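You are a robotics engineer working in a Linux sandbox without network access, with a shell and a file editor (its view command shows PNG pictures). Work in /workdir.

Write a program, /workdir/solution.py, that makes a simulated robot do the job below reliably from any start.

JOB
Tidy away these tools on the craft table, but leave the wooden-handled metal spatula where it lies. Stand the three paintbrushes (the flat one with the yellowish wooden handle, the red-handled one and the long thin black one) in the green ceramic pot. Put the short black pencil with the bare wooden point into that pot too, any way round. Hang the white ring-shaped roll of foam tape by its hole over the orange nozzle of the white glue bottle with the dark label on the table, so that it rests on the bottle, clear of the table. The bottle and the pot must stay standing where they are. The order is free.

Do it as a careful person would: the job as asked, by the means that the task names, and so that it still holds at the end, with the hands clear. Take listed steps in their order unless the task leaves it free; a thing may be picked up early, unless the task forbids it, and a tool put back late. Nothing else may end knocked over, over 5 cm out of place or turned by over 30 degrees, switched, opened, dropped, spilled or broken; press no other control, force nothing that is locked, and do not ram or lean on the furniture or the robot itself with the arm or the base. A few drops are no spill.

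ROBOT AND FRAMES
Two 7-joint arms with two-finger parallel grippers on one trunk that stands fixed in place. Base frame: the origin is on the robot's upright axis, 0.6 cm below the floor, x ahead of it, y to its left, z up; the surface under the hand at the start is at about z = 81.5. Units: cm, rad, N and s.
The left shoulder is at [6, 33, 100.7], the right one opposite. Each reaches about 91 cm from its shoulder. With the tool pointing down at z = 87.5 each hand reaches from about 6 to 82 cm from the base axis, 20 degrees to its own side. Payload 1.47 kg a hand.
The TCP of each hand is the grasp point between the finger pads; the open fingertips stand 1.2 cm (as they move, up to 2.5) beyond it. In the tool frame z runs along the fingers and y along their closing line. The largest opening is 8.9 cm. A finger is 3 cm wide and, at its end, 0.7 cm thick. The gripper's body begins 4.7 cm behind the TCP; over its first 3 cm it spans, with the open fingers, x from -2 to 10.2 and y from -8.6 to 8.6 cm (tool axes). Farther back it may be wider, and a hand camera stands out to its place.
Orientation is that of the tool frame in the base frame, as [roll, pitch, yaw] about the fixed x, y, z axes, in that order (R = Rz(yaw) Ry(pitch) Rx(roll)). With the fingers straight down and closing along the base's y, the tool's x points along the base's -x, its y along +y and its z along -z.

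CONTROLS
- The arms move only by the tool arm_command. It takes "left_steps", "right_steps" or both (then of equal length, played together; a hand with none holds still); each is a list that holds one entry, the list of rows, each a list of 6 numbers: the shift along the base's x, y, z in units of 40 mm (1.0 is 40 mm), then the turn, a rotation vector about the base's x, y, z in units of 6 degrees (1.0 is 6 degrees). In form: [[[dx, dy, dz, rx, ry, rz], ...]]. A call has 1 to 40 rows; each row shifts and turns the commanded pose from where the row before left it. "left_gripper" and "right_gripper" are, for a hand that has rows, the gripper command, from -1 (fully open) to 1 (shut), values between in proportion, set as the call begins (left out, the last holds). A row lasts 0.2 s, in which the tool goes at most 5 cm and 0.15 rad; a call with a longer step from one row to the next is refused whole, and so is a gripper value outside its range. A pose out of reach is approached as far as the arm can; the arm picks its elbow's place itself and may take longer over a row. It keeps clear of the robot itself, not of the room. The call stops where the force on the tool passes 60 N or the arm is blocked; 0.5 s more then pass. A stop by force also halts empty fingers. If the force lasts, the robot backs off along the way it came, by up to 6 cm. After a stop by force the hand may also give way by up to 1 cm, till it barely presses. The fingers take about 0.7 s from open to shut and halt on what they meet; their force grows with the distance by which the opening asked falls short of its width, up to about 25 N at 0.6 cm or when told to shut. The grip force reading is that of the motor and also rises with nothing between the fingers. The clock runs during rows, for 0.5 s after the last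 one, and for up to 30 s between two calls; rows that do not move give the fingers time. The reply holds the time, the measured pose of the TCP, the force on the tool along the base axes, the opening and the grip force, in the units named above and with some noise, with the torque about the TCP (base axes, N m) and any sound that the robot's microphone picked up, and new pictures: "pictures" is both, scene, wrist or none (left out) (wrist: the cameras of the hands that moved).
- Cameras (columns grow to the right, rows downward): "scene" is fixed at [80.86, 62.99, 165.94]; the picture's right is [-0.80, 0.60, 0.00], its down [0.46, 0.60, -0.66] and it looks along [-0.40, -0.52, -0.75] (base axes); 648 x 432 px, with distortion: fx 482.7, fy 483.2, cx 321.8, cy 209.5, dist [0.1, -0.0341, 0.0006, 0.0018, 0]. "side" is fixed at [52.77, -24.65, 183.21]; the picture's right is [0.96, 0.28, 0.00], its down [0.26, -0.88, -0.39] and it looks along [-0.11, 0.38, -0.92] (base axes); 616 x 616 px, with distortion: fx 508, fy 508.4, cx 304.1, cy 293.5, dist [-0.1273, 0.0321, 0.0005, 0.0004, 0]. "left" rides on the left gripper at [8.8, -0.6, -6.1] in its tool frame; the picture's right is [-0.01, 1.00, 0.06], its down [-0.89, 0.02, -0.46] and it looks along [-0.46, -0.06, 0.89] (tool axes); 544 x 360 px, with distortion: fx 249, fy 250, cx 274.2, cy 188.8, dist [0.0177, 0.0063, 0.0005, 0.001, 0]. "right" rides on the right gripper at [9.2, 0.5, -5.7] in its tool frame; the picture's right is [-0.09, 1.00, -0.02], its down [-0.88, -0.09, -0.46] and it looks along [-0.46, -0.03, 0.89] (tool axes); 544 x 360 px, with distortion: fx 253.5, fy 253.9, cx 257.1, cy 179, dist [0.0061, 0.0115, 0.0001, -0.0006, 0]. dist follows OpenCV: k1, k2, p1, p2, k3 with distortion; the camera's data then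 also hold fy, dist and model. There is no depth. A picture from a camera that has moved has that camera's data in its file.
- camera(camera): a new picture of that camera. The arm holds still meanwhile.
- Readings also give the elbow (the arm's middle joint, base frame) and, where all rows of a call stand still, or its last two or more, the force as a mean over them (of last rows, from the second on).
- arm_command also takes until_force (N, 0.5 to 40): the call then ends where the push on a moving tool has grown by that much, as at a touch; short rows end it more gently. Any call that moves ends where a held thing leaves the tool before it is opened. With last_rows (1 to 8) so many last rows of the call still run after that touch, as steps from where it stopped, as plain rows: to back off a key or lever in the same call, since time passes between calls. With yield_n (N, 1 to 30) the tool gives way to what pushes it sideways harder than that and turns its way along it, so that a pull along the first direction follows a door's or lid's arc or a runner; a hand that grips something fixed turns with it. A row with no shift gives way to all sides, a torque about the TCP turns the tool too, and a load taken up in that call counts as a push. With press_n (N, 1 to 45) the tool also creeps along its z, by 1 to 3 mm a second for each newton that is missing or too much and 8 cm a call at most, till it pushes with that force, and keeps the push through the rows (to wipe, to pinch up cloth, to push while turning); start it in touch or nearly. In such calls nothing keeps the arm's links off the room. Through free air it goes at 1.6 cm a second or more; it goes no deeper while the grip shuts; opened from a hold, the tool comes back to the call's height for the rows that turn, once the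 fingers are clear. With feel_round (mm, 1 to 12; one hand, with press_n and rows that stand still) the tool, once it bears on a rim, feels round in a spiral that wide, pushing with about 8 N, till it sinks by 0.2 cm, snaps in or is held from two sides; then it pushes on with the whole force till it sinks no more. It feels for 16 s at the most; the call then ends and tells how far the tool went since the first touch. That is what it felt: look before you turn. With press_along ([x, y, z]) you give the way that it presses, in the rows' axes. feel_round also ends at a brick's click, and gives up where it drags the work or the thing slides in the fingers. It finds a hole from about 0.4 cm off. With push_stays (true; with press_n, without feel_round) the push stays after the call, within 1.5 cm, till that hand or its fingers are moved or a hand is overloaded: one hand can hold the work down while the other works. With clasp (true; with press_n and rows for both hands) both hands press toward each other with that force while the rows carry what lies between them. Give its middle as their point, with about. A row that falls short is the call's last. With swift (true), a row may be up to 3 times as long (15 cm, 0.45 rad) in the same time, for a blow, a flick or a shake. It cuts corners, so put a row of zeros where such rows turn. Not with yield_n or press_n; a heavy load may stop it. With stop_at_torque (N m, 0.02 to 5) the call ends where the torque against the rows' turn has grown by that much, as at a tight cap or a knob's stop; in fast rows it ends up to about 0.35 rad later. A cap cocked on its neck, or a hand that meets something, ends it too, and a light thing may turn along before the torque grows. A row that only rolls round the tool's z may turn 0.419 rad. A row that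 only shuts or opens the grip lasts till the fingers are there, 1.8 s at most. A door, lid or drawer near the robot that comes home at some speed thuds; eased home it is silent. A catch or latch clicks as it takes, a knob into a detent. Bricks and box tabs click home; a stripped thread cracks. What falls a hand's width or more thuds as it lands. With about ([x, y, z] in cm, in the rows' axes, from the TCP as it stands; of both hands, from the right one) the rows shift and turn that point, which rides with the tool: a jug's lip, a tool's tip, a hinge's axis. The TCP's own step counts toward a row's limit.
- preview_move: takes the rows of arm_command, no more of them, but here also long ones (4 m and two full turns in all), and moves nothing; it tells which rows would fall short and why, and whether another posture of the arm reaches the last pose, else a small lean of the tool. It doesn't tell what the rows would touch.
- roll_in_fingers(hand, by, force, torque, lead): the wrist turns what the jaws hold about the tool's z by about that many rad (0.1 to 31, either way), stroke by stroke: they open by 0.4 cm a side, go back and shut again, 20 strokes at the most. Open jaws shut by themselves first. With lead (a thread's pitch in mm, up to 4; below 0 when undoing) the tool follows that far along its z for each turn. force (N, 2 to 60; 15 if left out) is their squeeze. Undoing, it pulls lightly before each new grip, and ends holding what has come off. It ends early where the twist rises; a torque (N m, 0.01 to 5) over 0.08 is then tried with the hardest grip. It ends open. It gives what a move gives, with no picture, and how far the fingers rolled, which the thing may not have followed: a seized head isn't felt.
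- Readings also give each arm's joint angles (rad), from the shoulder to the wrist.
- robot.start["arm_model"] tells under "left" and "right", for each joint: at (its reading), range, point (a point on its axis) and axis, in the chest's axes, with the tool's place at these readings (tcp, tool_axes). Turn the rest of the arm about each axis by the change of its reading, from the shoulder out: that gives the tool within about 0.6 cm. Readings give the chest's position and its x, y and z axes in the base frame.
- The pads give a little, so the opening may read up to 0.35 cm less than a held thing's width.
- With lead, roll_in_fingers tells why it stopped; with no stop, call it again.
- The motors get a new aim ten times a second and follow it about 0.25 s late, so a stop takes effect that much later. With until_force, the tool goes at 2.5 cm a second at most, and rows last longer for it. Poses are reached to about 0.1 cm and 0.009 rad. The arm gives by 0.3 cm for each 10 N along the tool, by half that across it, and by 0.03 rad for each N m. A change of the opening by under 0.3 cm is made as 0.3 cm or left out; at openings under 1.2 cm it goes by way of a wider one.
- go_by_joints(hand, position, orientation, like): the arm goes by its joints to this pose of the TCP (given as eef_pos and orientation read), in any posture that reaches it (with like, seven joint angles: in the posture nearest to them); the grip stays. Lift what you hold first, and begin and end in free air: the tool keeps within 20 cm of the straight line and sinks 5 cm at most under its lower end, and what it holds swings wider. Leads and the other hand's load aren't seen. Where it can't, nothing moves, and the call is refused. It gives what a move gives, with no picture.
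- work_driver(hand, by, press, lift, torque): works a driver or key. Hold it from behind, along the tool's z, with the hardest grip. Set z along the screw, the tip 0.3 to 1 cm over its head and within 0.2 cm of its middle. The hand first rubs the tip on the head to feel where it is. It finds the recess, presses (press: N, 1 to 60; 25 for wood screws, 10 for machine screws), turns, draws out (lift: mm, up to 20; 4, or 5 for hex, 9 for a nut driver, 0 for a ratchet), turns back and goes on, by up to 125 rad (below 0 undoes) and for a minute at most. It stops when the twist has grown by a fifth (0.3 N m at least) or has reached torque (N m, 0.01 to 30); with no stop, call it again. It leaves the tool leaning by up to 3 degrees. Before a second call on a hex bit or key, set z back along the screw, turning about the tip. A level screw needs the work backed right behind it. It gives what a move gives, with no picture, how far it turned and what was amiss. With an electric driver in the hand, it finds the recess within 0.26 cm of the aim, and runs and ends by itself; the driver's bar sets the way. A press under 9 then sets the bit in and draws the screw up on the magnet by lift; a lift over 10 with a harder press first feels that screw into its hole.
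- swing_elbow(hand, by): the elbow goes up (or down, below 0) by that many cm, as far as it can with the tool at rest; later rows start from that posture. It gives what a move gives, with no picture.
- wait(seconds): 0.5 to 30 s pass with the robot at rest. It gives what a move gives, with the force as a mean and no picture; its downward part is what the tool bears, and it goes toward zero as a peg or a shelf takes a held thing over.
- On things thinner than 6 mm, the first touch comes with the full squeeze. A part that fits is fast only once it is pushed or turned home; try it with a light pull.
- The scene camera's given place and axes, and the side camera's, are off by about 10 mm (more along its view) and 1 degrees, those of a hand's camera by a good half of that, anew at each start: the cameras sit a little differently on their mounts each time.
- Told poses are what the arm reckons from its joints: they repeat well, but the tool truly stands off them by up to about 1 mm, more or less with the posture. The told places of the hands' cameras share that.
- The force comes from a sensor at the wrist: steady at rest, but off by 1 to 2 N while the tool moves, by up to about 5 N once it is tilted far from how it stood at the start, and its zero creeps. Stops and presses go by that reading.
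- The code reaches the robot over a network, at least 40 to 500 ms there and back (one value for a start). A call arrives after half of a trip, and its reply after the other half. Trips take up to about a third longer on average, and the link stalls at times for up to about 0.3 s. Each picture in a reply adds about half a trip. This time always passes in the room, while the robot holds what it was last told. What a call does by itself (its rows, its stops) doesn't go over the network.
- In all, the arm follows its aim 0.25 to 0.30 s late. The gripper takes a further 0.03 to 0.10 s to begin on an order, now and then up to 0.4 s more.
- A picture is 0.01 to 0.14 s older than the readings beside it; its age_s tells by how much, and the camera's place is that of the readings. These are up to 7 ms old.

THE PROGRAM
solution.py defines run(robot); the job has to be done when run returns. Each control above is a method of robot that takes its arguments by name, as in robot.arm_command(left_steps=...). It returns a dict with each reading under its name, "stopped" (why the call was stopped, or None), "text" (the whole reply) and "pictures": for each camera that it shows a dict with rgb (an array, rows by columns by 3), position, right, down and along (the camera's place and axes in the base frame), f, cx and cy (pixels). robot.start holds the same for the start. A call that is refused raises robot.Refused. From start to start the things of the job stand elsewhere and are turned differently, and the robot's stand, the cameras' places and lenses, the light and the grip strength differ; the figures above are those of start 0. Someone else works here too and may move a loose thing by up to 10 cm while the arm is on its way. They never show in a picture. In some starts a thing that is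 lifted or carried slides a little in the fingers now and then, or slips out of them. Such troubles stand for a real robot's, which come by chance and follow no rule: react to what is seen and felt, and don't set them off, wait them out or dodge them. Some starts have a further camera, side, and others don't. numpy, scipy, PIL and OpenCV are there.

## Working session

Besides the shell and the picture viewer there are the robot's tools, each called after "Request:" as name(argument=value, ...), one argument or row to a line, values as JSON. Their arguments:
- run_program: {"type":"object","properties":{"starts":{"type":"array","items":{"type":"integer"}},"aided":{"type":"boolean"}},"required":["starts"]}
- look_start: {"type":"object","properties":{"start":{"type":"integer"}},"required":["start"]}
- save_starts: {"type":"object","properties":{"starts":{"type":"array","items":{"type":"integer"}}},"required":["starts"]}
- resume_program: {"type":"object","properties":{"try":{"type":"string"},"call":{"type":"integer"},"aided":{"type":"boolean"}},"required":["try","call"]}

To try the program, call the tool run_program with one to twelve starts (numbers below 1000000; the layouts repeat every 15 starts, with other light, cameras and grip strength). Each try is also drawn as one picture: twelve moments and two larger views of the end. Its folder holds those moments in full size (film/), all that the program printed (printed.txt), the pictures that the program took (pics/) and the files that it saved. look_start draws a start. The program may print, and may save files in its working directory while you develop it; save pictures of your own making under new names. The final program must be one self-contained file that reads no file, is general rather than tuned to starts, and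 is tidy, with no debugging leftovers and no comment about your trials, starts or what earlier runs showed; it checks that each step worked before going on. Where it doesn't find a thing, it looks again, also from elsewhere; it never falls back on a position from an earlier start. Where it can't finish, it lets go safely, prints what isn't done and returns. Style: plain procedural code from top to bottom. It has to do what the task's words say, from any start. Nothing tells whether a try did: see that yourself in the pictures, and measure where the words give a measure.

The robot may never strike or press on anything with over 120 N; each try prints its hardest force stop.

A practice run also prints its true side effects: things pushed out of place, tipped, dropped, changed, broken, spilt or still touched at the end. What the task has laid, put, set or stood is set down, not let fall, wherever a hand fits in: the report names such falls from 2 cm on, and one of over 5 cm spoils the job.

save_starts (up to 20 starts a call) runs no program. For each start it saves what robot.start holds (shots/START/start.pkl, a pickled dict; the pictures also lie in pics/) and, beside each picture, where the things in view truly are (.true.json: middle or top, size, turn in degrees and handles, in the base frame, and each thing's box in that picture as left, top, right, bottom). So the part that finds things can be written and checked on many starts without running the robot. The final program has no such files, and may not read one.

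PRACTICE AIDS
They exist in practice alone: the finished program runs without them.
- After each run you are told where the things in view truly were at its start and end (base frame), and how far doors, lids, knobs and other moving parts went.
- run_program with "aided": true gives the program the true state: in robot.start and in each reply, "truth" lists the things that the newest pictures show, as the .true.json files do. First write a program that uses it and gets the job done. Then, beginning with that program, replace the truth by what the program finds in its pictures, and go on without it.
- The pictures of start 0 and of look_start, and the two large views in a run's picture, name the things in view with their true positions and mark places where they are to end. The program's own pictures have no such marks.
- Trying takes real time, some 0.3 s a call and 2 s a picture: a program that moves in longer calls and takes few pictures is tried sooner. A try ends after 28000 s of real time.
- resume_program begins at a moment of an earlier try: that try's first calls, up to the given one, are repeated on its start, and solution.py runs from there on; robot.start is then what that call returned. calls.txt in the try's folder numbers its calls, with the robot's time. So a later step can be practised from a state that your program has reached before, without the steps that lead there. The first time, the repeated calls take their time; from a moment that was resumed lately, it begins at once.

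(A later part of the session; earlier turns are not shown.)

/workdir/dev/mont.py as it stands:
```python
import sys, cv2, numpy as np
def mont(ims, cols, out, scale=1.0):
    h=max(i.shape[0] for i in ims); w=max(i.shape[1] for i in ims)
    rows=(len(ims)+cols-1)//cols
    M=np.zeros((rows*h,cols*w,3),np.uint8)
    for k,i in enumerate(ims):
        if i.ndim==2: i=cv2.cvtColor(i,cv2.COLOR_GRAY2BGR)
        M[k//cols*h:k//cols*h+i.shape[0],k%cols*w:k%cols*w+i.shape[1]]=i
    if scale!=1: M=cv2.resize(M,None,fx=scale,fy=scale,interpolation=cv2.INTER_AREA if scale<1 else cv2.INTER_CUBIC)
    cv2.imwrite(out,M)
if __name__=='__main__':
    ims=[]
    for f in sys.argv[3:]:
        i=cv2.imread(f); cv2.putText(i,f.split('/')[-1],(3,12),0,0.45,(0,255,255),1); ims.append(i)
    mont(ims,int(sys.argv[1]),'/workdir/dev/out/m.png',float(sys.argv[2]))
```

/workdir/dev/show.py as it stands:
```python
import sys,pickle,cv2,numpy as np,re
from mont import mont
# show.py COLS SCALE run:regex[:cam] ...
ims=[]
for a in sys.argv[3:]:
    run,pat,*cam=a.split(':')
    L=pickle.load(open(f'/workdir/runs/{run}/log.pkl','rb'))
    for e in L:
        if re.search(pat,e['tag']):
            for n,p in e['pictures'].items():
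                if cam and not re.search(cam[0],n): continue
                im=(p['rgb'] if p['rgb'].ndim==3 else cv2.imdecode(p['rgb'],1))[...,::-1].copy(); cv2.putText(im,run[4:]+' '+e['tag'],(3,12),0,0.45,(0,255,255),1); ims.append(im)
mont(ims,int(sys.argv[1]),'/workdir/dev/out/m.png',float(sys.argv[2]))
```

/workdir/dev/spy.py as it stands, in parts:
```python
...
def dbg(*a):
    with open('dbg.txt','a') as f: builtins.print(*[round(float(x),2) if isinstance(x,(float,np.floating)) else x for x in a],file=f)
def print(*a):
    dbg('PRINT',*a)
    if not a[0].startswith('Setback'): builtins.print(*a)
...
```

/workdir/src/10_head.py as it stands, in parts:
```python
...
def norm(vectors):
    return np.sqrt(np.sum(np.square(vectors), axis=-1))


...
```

Request:
run_program(
  starts=[165,166,167,168,169,170,171,172,173,174,175,176],
)

```text
start 165: the program ran to its end; ended at 459 s after 248 calls; force stops 0; side effects: none; picture: runs/028_start165/film.png
truly, at the start (base frame, cm): paste spatula middle [74.7, 19.0, 82.3], turned -140.0 degrees; flat paintbrush middle [38.5, -9.3, 81.9], turned 84.0 degrees; brush pot middle [57.5, -11.4, 86.4], turned 96.0 degrees; soft dusting brush middle [67.4, -13.7, 82.0], turned 102.0 degrees; fine paintbrush middle [71.4, 24.5, 81.8], turned 30.0 degrees; black pencil middle [54.6, 9.5, 81.8], turned -113.0 degrees; foam tape roll middle [47.6, 17.5, 81.9], turned 48.0 degrees; glue bottle middle [49.9, 43.0, 90.0], turned -149.0 degrees
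truly, at the end (base frame, cm): paste spatula middle [74.7, 19.0, 82.3], turned -140.0 degrees; flat paintbrush middle [59.4, -10.0, 90.7], turned 60.0 degrees; brush pot middle [57.5, -11.4, 86.4], turned 96.0 degrees; soft dusting brush middle [58.0, -9.8, 89.8], turned 67.0 degrees; fine paintbrush middle [58.8, -13.5, 90.4], turned -15.0 degrees; black pencil middle [57.3, -10.6, 85.7], turned -179.0 degrees; foam tape roll middle [50.0, 43.0, 92.4], turned 49.0 degrees; glue bottle middle [49.9, 43.0, 90.0], turned -149.0 degrees; paper hat cutout middle [53.4, 64.0, 81.6], turned 142.0 degrees; fox card middle [57.3, 60.2, 81.5], turned -34.0 degrees
All is put away.

start 166: the program ran to its end; ended at 490 s after 277 calls; force stops 0; side effects: none; picture: runs/028_start166/film.png
truly, at the start (base frame, cm): paste spatula middle [79.8, -0.8, 84.9], turned -153.0 degrees; flat paintbrush middle [38.5, -24.8, 84.6], turned 79.0 degrees; brush pot middle [38.9, 4.4, 89.2], turned 42.0 degrees; soft dusting brush middle [64.4, -32.8, 84.7], turned 87.0 degrees; fine paintbrush middle [77.9, 5.5, 84.5], turned 16.0 degrees; black pencil middle [61.9, -7.9, 84.5], turned 96.0 degrees; foam tape roll middle [53.0, -2.6, 84.6], turned 151.0 degrees; glue bottle middle [62.1, 10.0, 93.4], turned -74.0 degrees
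truly, at the end (base frame, cm): paste spatula middle [79.8, -0.8, 84.9], turned -153.0 degrees; flat paintbrush middle [39.7, 6.6, 93.6], turned 65.0 degrees; brush pot middle [39.0, 4.4, 89.2], turned 43.0 degrees; soft dusting brush middle [39.9, 5.3, 93.3], turned 100.0 degrees; fine paintbrush middle [36.4, 4.5, 93.3], turned 140.0 degrees; black pencil middle [40.1, 4.9, 89.3], turned -165.0 degrees; foam tape roll middle [62.0, 10.0, 96.0], turned 157.0 degrees; glue bottle middle [62.1, 10.0, 93.4], turned -74.0 degrees
All is put away.

start 167: the program ran to its end; ended at 577 s after 266 calls; force stops 0; side effects: none; picture: runs/028_start167/film.png
truly, at the start (base frame, cm): paste spatula middle [76.6, 2.5, 72.4], turned -152.0 degrees; flat paintbrush middle [37.6, -29.7, 72.1], turned 83.0 degrees; brush pot middle [55.5, -29.1, 76.1], turned -24.0 degrees; soft dusting brush middle [62.4, -21.5, 72.2], turned 84.0 degrees; fine paintbrush middle [74.7, 8.0, 72.0], turned 18.0 degrees; black pencil middle [42.9, -13.5, 72.0], turned 96.0 degrees; foam tape roll middle [58.6, 7.2, 72.1], turned -153.0 degrees; glue bottle middle [63.5, 18.6, 79.2], turned -162.0 degrees; sponge middle [69.1, -35.1, 73.2]; clear wrapper middle [69.0, 10.5, 72.2], its own corners [[65.9, 11.0, 71.7], [66.4, 8.7, 71.7], [72.1, 10.5, 71.7], [71.7, 12.0, 71.8]], 71% lying open; small sorting dish middle [71.1, -11.0, 72.9], turned -122.0 degrees; snow paint jar lid middle [79.9, -15.9, 77.5], turned -135.0 degrees
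truly, at the end (base frame, cm): paste spatula middle [76.6, 2.5, 72.4], turned -152.0 degrees; flat paintbrush middle [55.9, -27.0, 80.4], turned 36.0 degrees; brush pot middle [55.5, -29.1, 76.1], turned -24.0 degrees; soft dusting brush middle [56.4, -27.9, 79.2], turned 56.0 degrees; fine paintbrush middle [54.4, -27.2, 79.7], turned 80.0 degrees; black pencil middle [55.8, -28.6, 75.5], turned 136.0 degrees; foam tape roll middle [63.6, 18.5, 81.4], turned -144.0 degrees; glue bottle middle [63.5, 18.6, 79.2], turned -162.0 degrees
All is put away.

start 168: the program ran to its end; ended at 484 s after 267 calls; force stops 0; side effects: none; picture: runs/028_start168/film.png
truly, at the start (base frame, cm): paste spatula middle [76.5, -2.3, 85.9], turned -153.0 degrees; flat paintbrush middle [42.4, -34.7, 85.6], turned 77.0 degrees; brush pot middle [47.1, -7.2, 90.3], turned 143.0 degrees; soft dusting brush middle [60.1, -31.0, 85.7], turned -80.0 degrees; fine paintbrush middle [74.5, 4.0, 85.5], turned 16.0 degrees; black pencil middle [33.6, 1.2, 85.5], turned 4.0 degrees; foam tape roll middle [36.4, 11.4, 85.6], turned 0.0 degrees; glue bottle middle [49.2, 11.7, 94.1], turned -35.0 degrees
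truly, at the end (base frame, cm): paste spatula middle [76.5, -2.3, 85.9], turned -153.0 degrees; flat paintbrush middle [48.2, -5.1, 94.6], turned 72.0 degrees; brush pot middle [47.1, -7.2, 90.3], turned 143.0 degrees; soft dusting brush middle [48.4, -8.8, 94.0], turned -12.0 degrees; fine paintbrush middle [48.3, -7.9, 94.4], turned -17.0 degrees; black pencil middle [48.2, -7.3, 90.3], turned 176.0 degrees; foam tape roll middle [49.2, 11.8, 96.6], turned -13.0 degrees; glue bottle middle [49.2, 11.7, 94.1], turned -35.0 degrees
All is put away.

start 169: the program ran to its end; ended at 510 s after 286 calls; force stops 0; side effects: none; picture: runs/028_start169/film.png
truly, at the start (base frame, cm): paste spatula middle [72.7, -0.8, 75.7], turned -152.0 degrees; flat paintbrush middle [59.2, -30.4, 75.4], turned -82.0 degrees; brush pot middle [55.5, -4.8, 79.6], turned -22.0 degrees; soft dusting brush middle [37.4, -19.1, 75.5], turned -22.0 degrees; fine paintbrush middle [70.7, 4.9, 75.3], turned 18.0 degrees; black pencil middle [36.7, 8.8, 75.3], turned -172.0 degrees; foam tape roll middle [37.5, -2.8, 75.4], turned -179.0 degrees; glue bottle middle [46.3, 13.0, 83.0], turned 4.0 degrees; clear wrapper middle [65.6, 6.3, 75.7], its own corners [[64.0, 8.9, 75.6], [62.6, 6.5, 75.1], [67.5, 5.8, 76.0], [68.6, 5.0, 76.3]], 62% lying open; small sorting dish middle [62.7, -16.7, 76.2], turned -82.0 degrees; fox card middle [63.3, 38.4, 75.0], turned -44.0 degrees
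truly, at the end (base frame, cm): paste spatula middle [72.7, -0.8, 75.7], turned -152.0 degrees; flat paintbrush middle [57.6, -5.4, 84.1], turned 32.0 degrees; brush pot middle [55.5, -4.8, 79.6], turned -22.0 degrees; soft dusting brush middle [57.0, -3.9, 82.9], turned 0.0 degrees; fine paintbrush middle [57.4, -4.8, 83.0], turned 10.0 degrees; black pencil middle [55.3, -4.7, 78.9], turned -174.0 degrees; foam tape roll middle [46.3, 13.0, 85.3], turned -149.0 degrees; glue bottle middle [46.3, 13.0, 83.0], turned 5.0 degrees
All is put away.

start 170: the program ran to its end; ended at 566 s after 320 calls; force stops 0; side effects: none; picture: runs/028_start170/film.png
truly, at the start (base frame, cm): paste spatula middle [84.6, 5.2, 80.7], turned -149.0 degrees; flat paintbrush middle [57.9, -19.6, 80.4], turned -109.0 degrees; brush pot middle [57.0, -5.0, 84.9], turned 170.0 degrees; soft dusting brush middle [71.9, -23.9, 80.5], turned -67.0 degrees; fine paintbrush middle [82.4, 11.1, 80.3], turned 20.0 degrees; black pencil middle [41.9, -18.4, 80.3], turned 106.0 degrees; foam tape roll middle [50.4, 3.1, 80.4], turned 92.0 degrees; glue bottle middle [53.7, 14.0, 88.3], turned -162.0 degrees
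truly, at the end (base frame, cm): paste spatula middle [84.6, 5.2, 80.7], turned -149.0 degrees; flat paintbrush middle [59.3, -5.5, 89.1], turned 2.0 degrees; brush pot middle [57.1, -5.0, 84.9], turned 170.0 degrees; soft dusting brush middle [58.9, -3.9, 88.5], turned -12.0 degrees; fine paintbrush middle [58.8, -6.1, 89.2], turned 21.0 degrees; black pencil middle [57.0, -4.9, 84.1], turned 171.0 degrees; foam tape roll middle [53.6, 14.1, 90.7], turned 98.0 degrees; glue bottle middle [53.7, 14.0, 88.3], turned -162.0 degrees
All is put away.

start 171: the program ran to its end; ended at 576 s after 319 calls; force stops 0; side effects: none; picture: runs/028_start171/film.png
truly, at the start (base frame, cm): paste spatula middle [74.3, 11.0, 78.4], turned -146.0 degrees; flat paintbrush middle [63.1, -21.1, 78.1], turned -96.0 degrees; brush pot middle [47.7, -16.2, 82.4], turned 118.0 degrees; soft dusting brush middle [34.5, -17.2, 78.2], turned 60.0 degrees; fine paintbrush middle [71.8, 16.7, 78.0], turned 23.0 degrees; black pencil middle [52.3, 7.4, 78.0], turned 72.0 degrees; foam tape roll middle [39.4, 7.4, 78.1], turned 90.0 degrees; glue bottle middle [48.3, 21.9, 85.9], turned -167.0 degrees; clear wrapper middle [65.4, 18.8, 78.2], its own corners [[62.0, 19.2, 77.7], [62.8, 16.8, 77.7], [68.7, 19.1, 77.7], [68.3, 20.6, 77.7]], 72% lying open
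truly, at the end (base frame, cm): paste spatula middle [74.3, 11.0, 78.4], turned -146.0 degrees; flat paintbrush middle [49.5, -15.6, 86.9], turned -15.0 degrees; brush pot middle [47.7, -16.2, 82.4], turned 118.0 degrees; soft dusting brush middle [49.3, -16.6, 85.7], turned -1.0 degrees; fine paintbrush middle [49.5, -17.6, 86.1], turned -4.0 degrees; black pencil middle [47.7, -16.0, 81.7], turned 160.0 degrees; foam tape roll middle [48.3, 21.9, 88.2], turned 91.0 degrees; glue bottle middle [48.3, 21.9, 85.9], turned -167.0 degrees
All is put away.

start 172: the program ran to its end; ended at 503 s after 301 calls; force stops 0; side effects: none; picture: runs/028_start172/film.png
truly, at the start (base frame, cm): paste spatula middle [76.1, 9.2, 74.8], turned -147.0 degrees; flat paintbrush middle [64.1, -20.0, 74.5], turned -87.0 degrees; brush pot middle [57.0, -1.9, 78.6], turned -90.0 degrees; soft dusting brush middle [48.4, -11.8, 74.6], turned 82.0 degrees; fine paintbrush middle [73.8, 14.6, 74.4], turned 23.0 degrees; black pencil middle [41.4, -13.4, 74.4], turned 62.0 degrees; foam tape roll middle [48.1, 7.8, 74.5], turned 164.0 degrees; glue bottle middle [49.5, 15.4, 82.1], turned 19.0 degrees; paper hat cutout middle [62.5, 60.3, 74.2], turned 106.0 degrees; greeting card middle [67.3, 79.7, 74.1], turned -84.0 degrees; plywood sledge shape middle [70.2, 57.0, 74.3], turned 70.0 degrees; paper poinsettia middle [70.4, 57.2, 74.1], turned 62.0 degrees; fox card middle [64.8, 48.5, 74.1], turned 104.0 degrees; paper poinsettia middle [72.1, 58.7, 74.1], turned -15.0 degrees; paper leaf middle [68.0, 49.6, 74.1], turned 88.0 degrees; paper baubles cutout middle [71.6, 53.6, 74.2], turned -131.0 degrees
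truly, at the end (base frame, cm): paste spatula middle [76.1, 9.2, 74.8], turned -147.0 degrees; flat paintbrush middle [58.1, 0.3, 83.0], turned 19.0 degrees; brush pot middle [57.0, -1.9, 78.6], turned -90.0 degrees; soft dusting brush middle [58.3, -1.1, 81.7], turned 35.0 degrees; fine paintbrush middle [59.1, -1.8, 82.1], turned 30.0 degrees; black pencil middle [56.9, -1.5, 78.0], turned 177.0 degrees; foam tape roll middle [49.5, 15.3, 84.4], turned 162.0 degrees; glue bottle middle [49.5, 15.4, 82.1], turned 19.0 degrees
All is put away.

start 173: the program ran to its end; ended at 804 s after 391 calls; force stops 0; side effects: none; picture: runs/028_start173/film.png
truly, at the start (base frame, cm): paste spatula middle [77.7, 8.6, 82.5], turned -146.0 degrees; flat paintbrush middle [65.1, -23.9, 82.3], turned -79.0 degrees; brush pot middle [53.9, -0.8, 86.8], turned 55.0 degrees; soft dusting brush middle [37.3, -27.2, 82.4], turned 54.0 degrees; fine paintbrush middle [75.0, 14.5, 82.1], turned 24.0 degrees; black pencil middle [48.4, -19.8, 82.2], turned -36.0 degrees; foam tape roll middle [40.3, 4.5, 82.3], turned 74.0 degrees; glue bottle middle [59.6, 23.0, 90.6], turned -143.0 degrees; paper hat cutout middle [62.3, 54.6, 81.9], turned 156.0 degrees; plywood sledge shape middle [70.1, 60.5, 82.1], turned 71.0 degrees; paper poinsettia middle [70.4, 60.8, 81.8], turned 64.0 degrees; paper poinsettia middle [72.1, 62.4, 81.9], turned -13.0 degrees; paper baubles cutout middle [71.8, 56.8, 81.9], turned -130.0 degrees; fox card middle [63.0, 44.2, 81.9], turned -71.0 degrees; frosted paper sprig middle [69.5, 50.9, 81.8], turned 46.0 degrees; paper poinsettia middle [73.7, 60.2, 81.9], turned 0.0 degrees
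truly, at the end (base frame, cm): paste spatula middle [77.7, 8.6, 82.5], turned -146.0 degrees; flat paintbrush middle [56.3, -0.8, 91.0], turned 16.0 degrees; brush pot middle [54.0, -0.7, 86.8], turned 55.0 degrees; soft dusting brush middle [55.4, 0.7, 90.3], turned 9.0 degrees; fine paintbrush middle [55.9, -0.1, 90.4], turned 15.0 degrees; black pencil middle [54.3, -1.3, 86.0], turned -136.0 degrees; foam tape roll middle [59.5, 23.2, 93.1], turned -98.0 degrees; glue bottle middle [59.6, 23.0, 90.6], turned -143.0 degrees
All is put away.

start 174: the program ran to its end; ended at 450 s after 244 calls; force stops 0; side effects: none; picture: runs/028_start174/film.png
truly, at the start (base frame, cm): paste spatula middle [76.6, 2.9, 81.1], turned -152.0 degrees; flat paintbrush middle [61.6, -23.5, 80.7], turned -101.0 degrees; brush pot middle [58.9, 6.9, 85.2], turned 152.0 degrees; soft dusting brush middle [31.0, -33.5, 80.8], turned 54.0 degrees; fine paintbrush middle [74.5, 8.9, 80.6], turned 17.0 degrees; black pencil middle [36.6, 0.0, 80.6], turned 156.0 degrees; foam tape roll middle [42.0, 13.4, 80.7], turned -74.0 degrees; glue bottle middle [53.3, 15.3, 88.6], turned -31.0 degrees
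truly, at the end (base frame, cm): paste spatula middle [76.6, 2.9, 81.1], turned -152.0 degrees; flat paintbrush middle [61.0, 8.0, 89.5], turned 57.0 degrees; brush pot middle [58.9, 6.9, 85.2], turned 152.0 degrees; soft dusting brush middle [59.6, 7.7, 88.9], turned 59.0 degrees; fine paintbrush middle [60.0, 8.6, 88.8], turned 44.0 degrees; black pencil middle [58.4, 7.5, 84.5], turned -146.0 degrees; foam tape roll middle [53.3, 15.2, 91.0], turned -28.0 degrees; glue bottle middle [53.3, 15.3, 88.6], turned -31.0 degrees
All is put away.

start 175: the program ran to its end; ended at 801 s after 357 calls; force stops 0; side effects: foam tape was dropped, not set down; picture: runs/028_start175/film.png
truly, at the start (base frame, cm): paste spatula middle [76.0, 9.5, 73.7], turned -146.0 degrees; flat paintbrush middle [46.9, -21.3, 73.5], turned -156.0 degrees; brush pot middle [54.8, -1.6, 77.5], turned 25.0 degrees; soft dusting brush middle [64.6, -18.9, 73.5], turned 117.0 degrees; fine paintbrush middle [73.5, 14.9, 73.3], turned 24.0 degrees; black pencil middle [40.3, -10.5, 73.4], turned 35.0 degrees; foam tape roll middle [41.1, 1.7, 73.4], turned -82.0 degrees; glue bottle middle [58.5, 18.4, 81.2], turned 178.0 degrees
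truly, at the end (base frame, cm): paste spatula middle [76.0, 9.5, 73.7], turned -146.0 degrees; flat paintbrush middle [55.3, -3.7, 81.4], turned -52.0 degrees; brush pot middle [54.8, -1.6, 77.5], turned 25.0 degrees; soft dusting brush middle [55.6, -0.3, 80.6], turned 68.0 degrees; fine paintbrush middle [56.4, -3.0, 81.1], turned -4.0 degrees; black pencil middle [55.2, -1.0, 76.9], turned 138.0 degrees; foam tape roll middle [58.5, 19.1, 83.3], turned -63.0 degrees; glue bottle middle [58.5, 18.4, 81.2], turned 178.0 degrees
All is put away.

start 176: the program ran to its end; ended at 592 s after 266 calls; force stops 0; side effects: none; picture: runs/028_start176/film.png
truly, at the start (base frame, cm): paste spatula middle [79.2, 1.7, 83.6], turned -151.0 degrees; flat paintbrush middle [63.2, -29.3, 83.3], turned -96.0 degrees; brush pot middle [43.8, -2.3, 87.9], turned -18.0 degrees; soft dusting brush middle [52.8, -25.9, 83.4], turned 34.0 degrees; fine paintbrush middle [77.0, 7.8, 83.2], turned 18.0 degrees; black pencil middle [40.2, -24.2, 83.2], turned 77.0 degrees; foam tape roll middle [52.2, 11.3, 83.3], turned 49.0 degrees; glue bottle middle [58.0, 21.8, 91.8], turned 123.0 degrees
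truly, at the end (base frame, cm): paste spatula middle [79.2, 1.7, 83.6], turned -151.0 degrees; flat paintbrush middle [45.5, -4.3, 92.7], turned -10.0 degrees; brush pot middle [43.8, -2.2, 87.9], turned -19.0 degrees; soft dusting brush middle [43.4, -0.6, 91.4], turned 95.0 degrees; fine paintbrush middle [44.3, -4.3, 92.2], turned -33.0 degrees; black pencil middle [43.8, -1.9, 87.2], turned 159.0 degrees; foam tape roll middle [57.9, 21.8, 94.3], turned 54.0 degrees; glue bottle middle [58.0, 21.8, 91.8], turned 123.0 degrees
All is put away.
```

```bash
cd /workdir && cat > dev/odd.py <<'E'
import sys,glob,re,numpy as np
# odd.py RUNNO: setbacks and unusual readings per start
for f in sorted(glob.glob(f'/workdir/runs/{sys.argv[1]}_*/dbg.txt')):
    out=[]
    for l in open(f):
        if 'Setback' in l or 'CRASH' in l: out.append(l.replace('PRINT Setback with the','').strip())
        m=re.match(r'  SEAT (\w+) (\S+) tip \[(.*?)\]',l)
        if m and (float(m[2])<0.45 or np.linalg.norm(np.array(m[3].split(),float))>0.9): out.append(l.split('err')[0].strip())
        m=re.match(r'  feel (\w+) set True \[(.*?)\]',l)
        if m and m[1]!='ring' and float(m[2].split()[2])>0.7: out.append(l.strip())
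        m=re.match(r' found (again\d+|\w+ after) (\w+) None \[(\S+)\]',l)
        if m and float(m[3])>0.5: out.append(l.strip())
    if out: print(f.split('/')[-2][9:],' | '.join(out))
E
python3 dev/odd.py 028
```

```text
166 SEAT fine 0.89 tip [-1.13 -0.    0.21] turn 0.86 | SEAT fine 0.84 tip [ 1.2   0.   -0.02] turn 0.0
167 SEAT pencil 0.6 tip [ 1.01 -0.    0.2 ] turn 1.72
169 pencil: a finger met something above the table.
170 thin black brush: it slipped out of the fingers.
171 foam tape: it did not stay in its place.
172 pencil: it slipped out of the fingers.
173 foam tape: it slipped out of the fingers. | foam tape: it slipped out of the fingers. | foam tape: it slipped out of the fingers. | foam tape: it slipped out of the fingers. | foam tape: it is no longer where it was. | foam tape: it slipped out of the fingers. | foam tape: it slipped out of the fingers. | foam tape: it slipped out of the fingers.
175 foam tape: it slipped out of the fingers. | flat brush: it seems to have moved. | thin black brush: it slipped out of the fingers.
```

```bash
cd /workdir && for s in 175 171 173; do echo == $s; sed -n '/PLAN ring/,/PLAN pencil/p' runs/028_start$s/dbg.txt | grep -vE "grip ring hover|found again. (red|flat|fine|pencil)|^ pot|^ bottle|feel ring down False|SURVEYED" | sed 's/ q \[.*left_grip_width/ w/; s/|left_joint.*//; s/array//; s/  */ /g' | cut -c1-150 | head -36; done
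```

```text
== 175
PLAN ring ('left', 'bottle', ([41.06, 1.74, 75.04, 0. , 0. , 0.39]), 0.0, 0.6, 8.4) cpu 1.1 T 99.9
 hover ring hover ring ('ring', ([41.09, 1.68, 73.02]), 0, 1.24, 3.69) [0.99] 0.07
 feel ring down True [-0.04 0.03 0.55] [ 0. -0.1 0.6]
 ring_shows ring down 1.0
 grip ring down 6.27 6.53 8.2
 hold ring down 6.53 8.2
 ring_shows ring down 1.0
 MOVEFAIL left at [58.55 18.35 95.06 -0.01 -0. 0.52] goal [58.55 18.36 95.04 0. 0. 0.52] w: 6.15|left_gripper_force: 0.1
PRINT Setback with the foam tape: it slipped out of the fingers.
 found again1 ring None [0.24] 
 ring_shows ring after 1.0
 ring_shows ring after 1.0
 ring_shows ring after 1.0
 INPLACE ring True pot [54.84 -1.63 81.95]
PLAN pencil ('left', 'pot', ([ 37.35, -12.58, 75.44, 0. , 0. , -2.53]), 0.0, 3.9, 1.8) cpu 1.67 T 228.7
== 171
PLAN ring ('left', 'bottle', ([39.28, 7.44, 79.62, 0. , 0. , 0. ]), 0.0, 0.9, 8.6) cpu 1.51 T 83.3
 hover ring hover ring ('ring', ([39.3 , 7.39, 77.64]), 0, 1.1, 3.77) [0.85] 0.07
 feel ring down True [ 0.06 -0.1 0.55] [-0.8 0.5 0.9]
 ring_shows ring down 0.71
 grip ring down 6.47 6.48 0.2
 hold ring down 6.48 0.2
 ring_shows ring down 0.74
 hold ring over 6.48 0.0
 ring_shows ring over 0.64
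 feel ring set False [-0.03 -0.07 0.04] [-0.5 0.6 -0.2]
 grip ring set 8.4 8.39 0.1
 ring_shows ring after 0.65
 ring_shows ring after 0.52
 ring_shows ring after 0.65
 INPLACE ring False pot [ 47.73 -16.2 87.15]
 found ring after ring ('ring', ([35.25, -1.14, 77.64]), 0, 0.78, 3.82) [0.78] 
PRINT Setback with the foam tape: it did not stay in its place.
 found again1 ring ('ring', ([35.23, -0.86, 77.64]), 0, 1.0, 3.76) [1.0] 
PLAN ring ('left', 'bottle', ([35.23, -0.86, 79.63, 0. , 0. , 0. ]), 0.0, 0.6, 8.5) cpu 0.8 T 196.1
 hover ring hover ring ('ring', ([35.19, -0.86, 77.64]), 0, 1.13, 3.77) [0.88] 0.05
 feel ring down True [ 0.04 -0.09 0.61] [-0.4 0.6 0.8]
 ring_shows ring down 1.0
 grip ring down 6.42 6.55 4.1
 hold ring down 6.55 4.1
 ring_shows ring down 1.0
 hold ring over 6.52 3.2
 ring_shows ring over 1.0
 feel ring set True [0.02 0.02 0.32] [-0.2 0.3 0.2]
 grip ring set 9.52 8.86 0.0
 ring_shows ring after 1.0
 ring_shows ring after 1.0
 ring_shows ring after 1.0
 INPLACE ring True pot [ 47.69 -16.28 87.24]
PLAN pencil ('right', 'pot', ([51.06, 3.59, 80.06, 0. , 0. , -1.88]), 0.0, 3.7, 1.8) cpu 2.67 T 241.6
== 173
PLAN ring ('left', 'bottle', ([40.22, 4.52, 83.78, 0. , 0. , 0.39]), 0.0, 1.2, 8.9) cpu 0.91 T 101.8
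 hover ring hover ring ('ring', ([40.21, 4.46, 81.9 ]), 0, 1.19, 4.0) [0.94] 0.08
 feel ring down True [-0.03 0.05 0.42] [ 0.5 -0.3 0.4]
 ring_shows ring down 1.0
 grip ring down 6.87 7.11 0.0
 hold ring down 7.11 0.0
 ring_shows ring down 1.0
 MOVEFAIL left at [40.21 4.54 92.8 -0. 0. 0.39] goal [40.22 4.52 92.78 0. 0. 0.39] w: 6.87|left_gripper_force: 0.0
PRINT Setback with the foam tape: it slipped out of the fingers.
 found again1 ring ('ring', ([40.65, 4.1 , 81.9 ]), 0, 1.0, 3.98) [1.0] 
PLAN ring ('left', 'bottle', ([40.65, 4.1 , 83.79, 0. , 0. , 1.96]), 1.0, 2.2, 8.9) cpu 0.89 T 207.3
 hover ring hover ring ('ring', ([40.64, 4.02, 81.9 ]), 0, 1.19, 4.01) [0.94] 0.1
 feel ring down True [ 0.05 -0.02 0.43] [0.3 0. 0.1]
 ring_shows ring down 1.0
PRINT Setback with the foam tape: it slipped out of the fingers.
 MOVEFAIL left at [40.67 4. 95.13 0.01 0. 1.96] goal [ 40.67 4.03 113.9 0.01 0. 1.96] w: 6.84|left_gripper_force: 0.0
PRINT Setback with the foam tape: it slipped out of the fingers.
PLAN ring ('left', 'bottle', ([40.64, 4.02, 83.77, 0. , 0. , 3.14]), 2.0, 3.3, 8.9) cpu 1.0 T 240.7
 hover ring hover ring ('ring', ([41.23, 3.9 , 81.9 ]), 0, 1.22, 4.03) [0.97] 0.62
 feel ring down True [0.07 0. 0.45] [ 0.3 -0.1 0.3]
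 ring_shows ring down 1.0
PRINT Setback with the foam tape: it slipped out of the fingers.
PLAN pencil ('right', 'pot', ([ 45.3 , -17.36, 84.33, 0. , 0. , 2.51]), 0.0, 3.9, 1.8) cpu 2.23 T 272.2
PLAN ring ('left', 'bottle', ([41.66, 4.07, 84.05, 0. , -0.25, 0.39]), 2.5, 3.7, 8.9) cpu 0.89 T 554.6
 hover ring hover ring None [0.29] 
PRINT Setback with the foam tape: it is no longer where it was.
 found again2 ring ('ring', ([30.99, 48.86, 81.9 ]), 0, 1.0, 3.99) [1.0] 
PLAN ring ('left', 'bottle', ([30.57, 48.68, 84.07, 0. , 0.25, 0.39]), 1.2, 2.4, 8.9) cpu 1.08 T 643.9
 hover ring hover ring ('ring', ([31.16, 48.65, 81.9 ]), 0, 1.25, 3.99) [1.0] 0.27
 feel ring down True [ 0.01 -0.03 0.44] [ 0.1 -0.2 0.1]
 ring_shows ring down 0.95
PRINT Setback with the foam tape: it slipped out of the fingers.
 MOVEFAIL left at [30.74 48.44 90.43 0. 0.24 0.39] goal [30.71 48.42 93.09 0. 0.25 0.39] w: 6.84|left_gripper_force: 0.1
PRINT Setback with the foam tape: it slipped out of the fingers.
PLAN ring ('left', 'bottle', ([30.84, 48.32, 84.07, 0. , 0.25, 0.79]), 2.2, 3.4, 8.9) cpu 1.26 T 673.5
 hover ring hover ring ('ring', ([31.26, 48.55, 81.9 ]), 0, 1.23, 3.99) [0.98] 0.14
```

```bash
cd /workdir
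for f in runs/0{1[4-9],2}*/dbg.txt; do grep -B1 "slipped out" $f | grep MOVEFAIL | sed "s/ q \[.*//; s/  */ /g; s/^/$(echo $f | cut -c15-17)/" | grep -v "^173"; done | cut -c1-120; cd dev; python3 show.py 4 0.7 "028_start173:ring (down|over)"
```

```text
154 MOVEFAIL left at [36.8 -8.35 83.32 -0. -0. -0. ] goal [36.83 -8.38 86.11 -0. 0. -0. ]
154 MOVEFAIL left at [71.67 6.04 97.88 0. -0.5 0.32] goal [ 70.76 6.54 108.78 0. -0.5 0.32]
162 MOVEFAIL left at [77.9 10.79 85.86 -0. -0.26 0.31] goal [77.92 10.8 85.83 0. -0.25 0.3 ]
170 MOVEFAIL left at [ 59.57 30.21 105.25 0. 0.25 -0. ] goal [ 59.41 30.19 105.68 0. 0.25 -0. ]
172 MOVEFAIL left at [ 39.81 -16.76 85.52 0. 0. -2.03] goal [ 39.8 -16.76 85.49 0. 0. -2.03]
175 MOVEFAIL left at [58.55 18.35 95.06 -0.01 -0. 0.52] goal [58.55 18.36 95.04 0. 0. 0.52]
175 MOVEFAIL left at [ 48.97 -17.94 84.11 -0. 0. 0. ] goal [ 48.92 -18. 84.14 0. 0. 0. ]
```

View /workdir/dev/out/m.png

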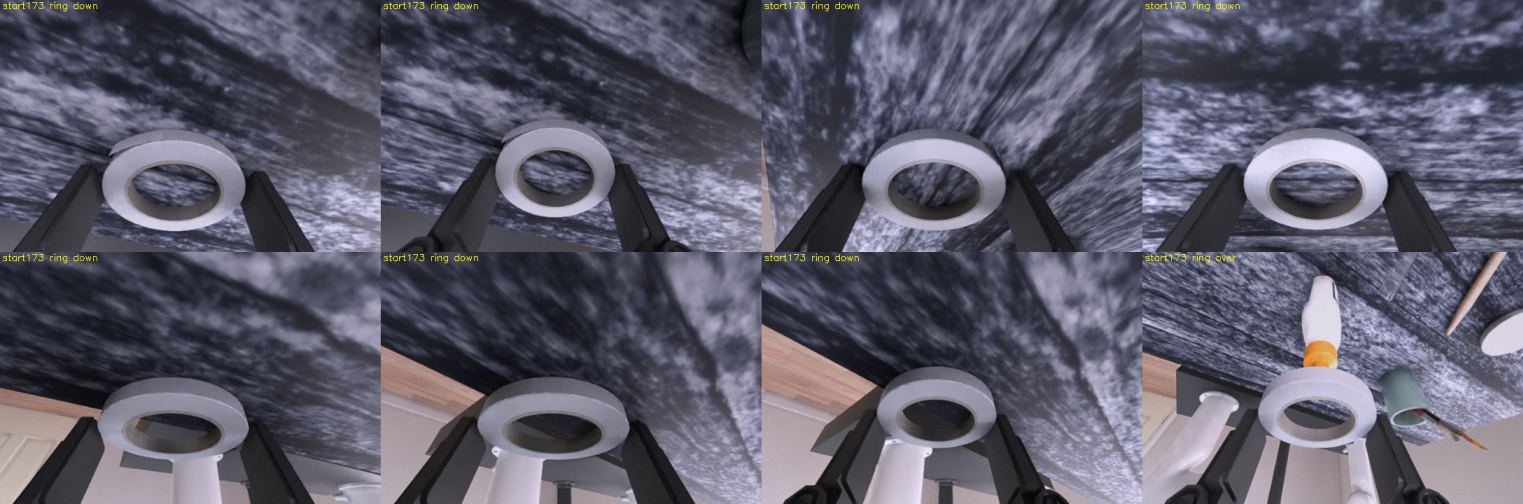

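```bash
cd /workdir && python3 - <<'E'
import glob,re
R=[]
for f in sorted(glob.glob('runs/0[12]*/dbg.txt')):
    if f[5:8]<'016': continue
    s=open(f).read()
    for m in re.finditer(r'grip ring down (\S+) (\S+) (\S+)\n.*\n.*\n  hold ring over (\S+) (\S+)',s):
        a,o,F,o2,F2=map(float,m.groups()); R.append((F2,F,round(o2-a,2),a,f[14:17]))
print(len(R)); print(sorted(R)[:12]); print(sorted(R)[len(R)//2], sorted(R)[-3:])
import numpy as np
for t in('down','over','after'):
    print(t,sorted(float(x) for f in glob.glob('runs/0[12]*/dbg.txt') if f[5:8]>='016' for x in re.findall(r'ring_shows ring %s (\S+)'%t,open(f).read()) if float(x)<0.97))
E
awk '$2>105 && $2<135' runs/028_start173/calls.txt | tr '\n' ';'; grep -h "hold ring\|grip ring down" runs/028_start173/dbg.txt | tail -3
```

```text
56
[(0.0, 0.2, 0.01, 6.47, '171'), (2.5, 3.8, 0.01, 7.3, '151'), (2.5, 4.1, 0.05, 6.7, '120'), (2.7, 3.0, 0.13, 7.35, '121'), (2.7, 3.9, 0.05, 6.7, '120'), (2.7, 4.1, 0.05, 6.79, '165'), (2.9, 4.7, 0.07, 7.05, '168'), (3.0, 3.6, 0.09, 7.11, '161'), (3.0, 4.9, 0.07, 7.09, '176'), (3.1, 3.7, -0.19, 7.1, '158'), (3.2, 4.1, 0.1, 6.42, '171'), (3.4, 4.2, 0.12, 6.36, '127')]
(4.7, 5.4, 0.12, 6.0, '126') [(8.4, 8.7, 0.21, 5.83, '122'), (8.4, 8.9, 0.25, 6.03, '147'), (9.2, 10.0, 0.24, 6.08, '164')]
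down [0.4, 0.48, 0.62, 0.71, 0.74, 0.93, 0.95]
over [0.64]
after [0.52, 0.65, 0.65]
47 106.4 s go_by_joints;48 109.1 s go_by_joints;49 111.2 s arm_command;50 111.7 s camera;51 114.6 s arm_command;52 115.0 s camera;53 115.7 s preview_move;54 117.2 s arm_command;55 120.2 s arm_command;56 123.5 s arm_command;57 124.0 s camera;58 125.4 s arm_command;59 128.5 s arm_command;60 129.0 s camera;61 131.2 s arm_command;62 133.6 s arm_command;  grip ring down 6.88 6.96 4.3
  hold ring down 6.96 4.3
  hold ring over 6.93 3.9
```

```bash
cd /workdir && cat src/*.py > solution.py && cat >> solution.py <<'E'

def run(robot):
    job=Record(robot=robot,reading=robot.start,way_back={})
    H='left'
    def step(o,n):
        out=[]
        for i in range(n):
            r=robot.arm_command(left_steps=[[[0.0]*6]*2],**({'left_gripper':1-2*o/8.89} if i==0 else {}))
            out.append(f"{r['left_grip_width']}/{r['left_gripper_force']}{'!' if r['stopped'] else ''}")
        print(o,*out)
    for o in (6.87,6.5,6.1,5.5): step(o,6)
    step(8.89,2)
    for o in (7.7,7.4,7.1,6.8,6.5): step(o,4)
    step(8.89,2)
    step(6.4,8)
E
```

```text
(no output)
```

Request:
resume_program(
  try="028_start173",
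  call=58,
)

```text
start 173: the program ran to its end; ended at 208 s after 56 calls; force stops 0; side effects: foam tape is still touched; picture: runs/029_start173/film.png
truly, at the start (base frame, cm): paste spatula middle [77.7, 8.6, 82.5], turned -146.0 degrees; flat paintbrush middle [65.1, -23.9, 82.3], turned -79.0 degrees; brush pot middle [53.9, -0.8, 86.8], turned 55.0 degrees; soft dusting brush middle [37.3, -27.2, 82.4], turned 54.0 degrees; fine paintbrush middle [75.0, 14.5, 82.1], turned 24.0 degrees; black pencil middle [48.4, -19.8, 82.2], turned -36.0 degrees; foam tape roll middle [40.3, 4.5, 82.3], turned 74.0 degrees; glue bottle middle [59.6, 23.0, 90.6], turned -143.0 degrees; paper hat cutout middle [62.3, 54.6, 81.9], turned 156.0 degrees; plywood sledge shape middle [70.1, 60.5, 82.1], turned 71.0 degrees; paper poinsettia middle [70.4, 60.8, 81.8], turned 64.0 degrees; paper poinsettia middle [72.1, 62.4, 81.9], turned -13.0 degrees; paper baubles cutout middle [71.8, 56.8, 81.9], turned -130.0 degrees; fox card middle [63.0, 44.2, 81.9], turned -71.0 degrees; frosted paper sprig middle [69.5, 50.9, 81.8], turned 46.0 degrees; paper poinsettia middle [73.7, 60.2, 81.9], turned 0.0 degrees
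truly, at the end (base frame, cm): paste spatula middle [77.7, 8.6, 82.5], turned -146.0 degrees; flat paintbrush middle [65.1, -23.9, 82.3], turned -79.0 degrees; brush pot middle [53.9, -0.8, 86.8], turned 55.0 degrees; soft dusting brush middle [37.3, -27.2, 82.4], turned 54.0 degrees; fine paintbrush middle [75.0, 14.5, 82.1], turned 24.0 degrees; black pencil middle [48.4, -19.8, 82.2], turned -36.0 degrees; foam tape roll middle [41.3, 3.8, 82.2], turned 75.0 degrees; glue bottle middle [59.6, 23.0, 90.6], turned -143.0 degrees; clear wrapper middle [68.4, 16.5, 82.4], its own corners [[64.8, 16.8, 81.8], [65.7, 14.3, 81.8], [71.8, 16.9, 81.8], [71.3, 18.4, 81.9]], 72% lying open; small sorting dish middle [72.8, -5.0, 83.1], turned -72.0 degrees
6.87 6.72/22.3 6.87/3.3 6.87/3.5 6.87/3.9 6.87/3.8 6.87/4.1
6.5 6.6/8.9 6.48/22.8 6.99/12.8! 6.6/6.3 6.63/6.7 6.63/5.8
6.1 6.36/7.2 6.33/8.0 6.33/8.5 6.33/8.0 6.33/9.2 6.33/8.5
5.5 5.85/13.4 5.85/13.7 5.85/14.4 5.85/13.6 5.85/13.7 5.85/13.2
8.89 8.88/0.1 8.88/0.1
7.7 7.71/1.6 7.68/1.7 7.68/1.8 7.68/1.7
7.4 7.59/9.3! 7.44/1.8! 7.41/1.4 7.41/2.0
7.1 7.32/7.3! 7.17/1.8 7.17/2.4 7.17/1.8
6.8 6.87/6.2 7.2/9.6! 6.96/8.6! 7.05/14.9!
6.5 6.6/10.8 6.39/20.7 6.6/5.0 6.6/5.0
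8.89 8.88/0.1 8.88/0.0
6.4 6.45/0.7 6.45/1.1 6.45/1.4 6.45/1.1 6.45/1.5 6.45/1.2 6.45/1.7 6.45/1.4
```

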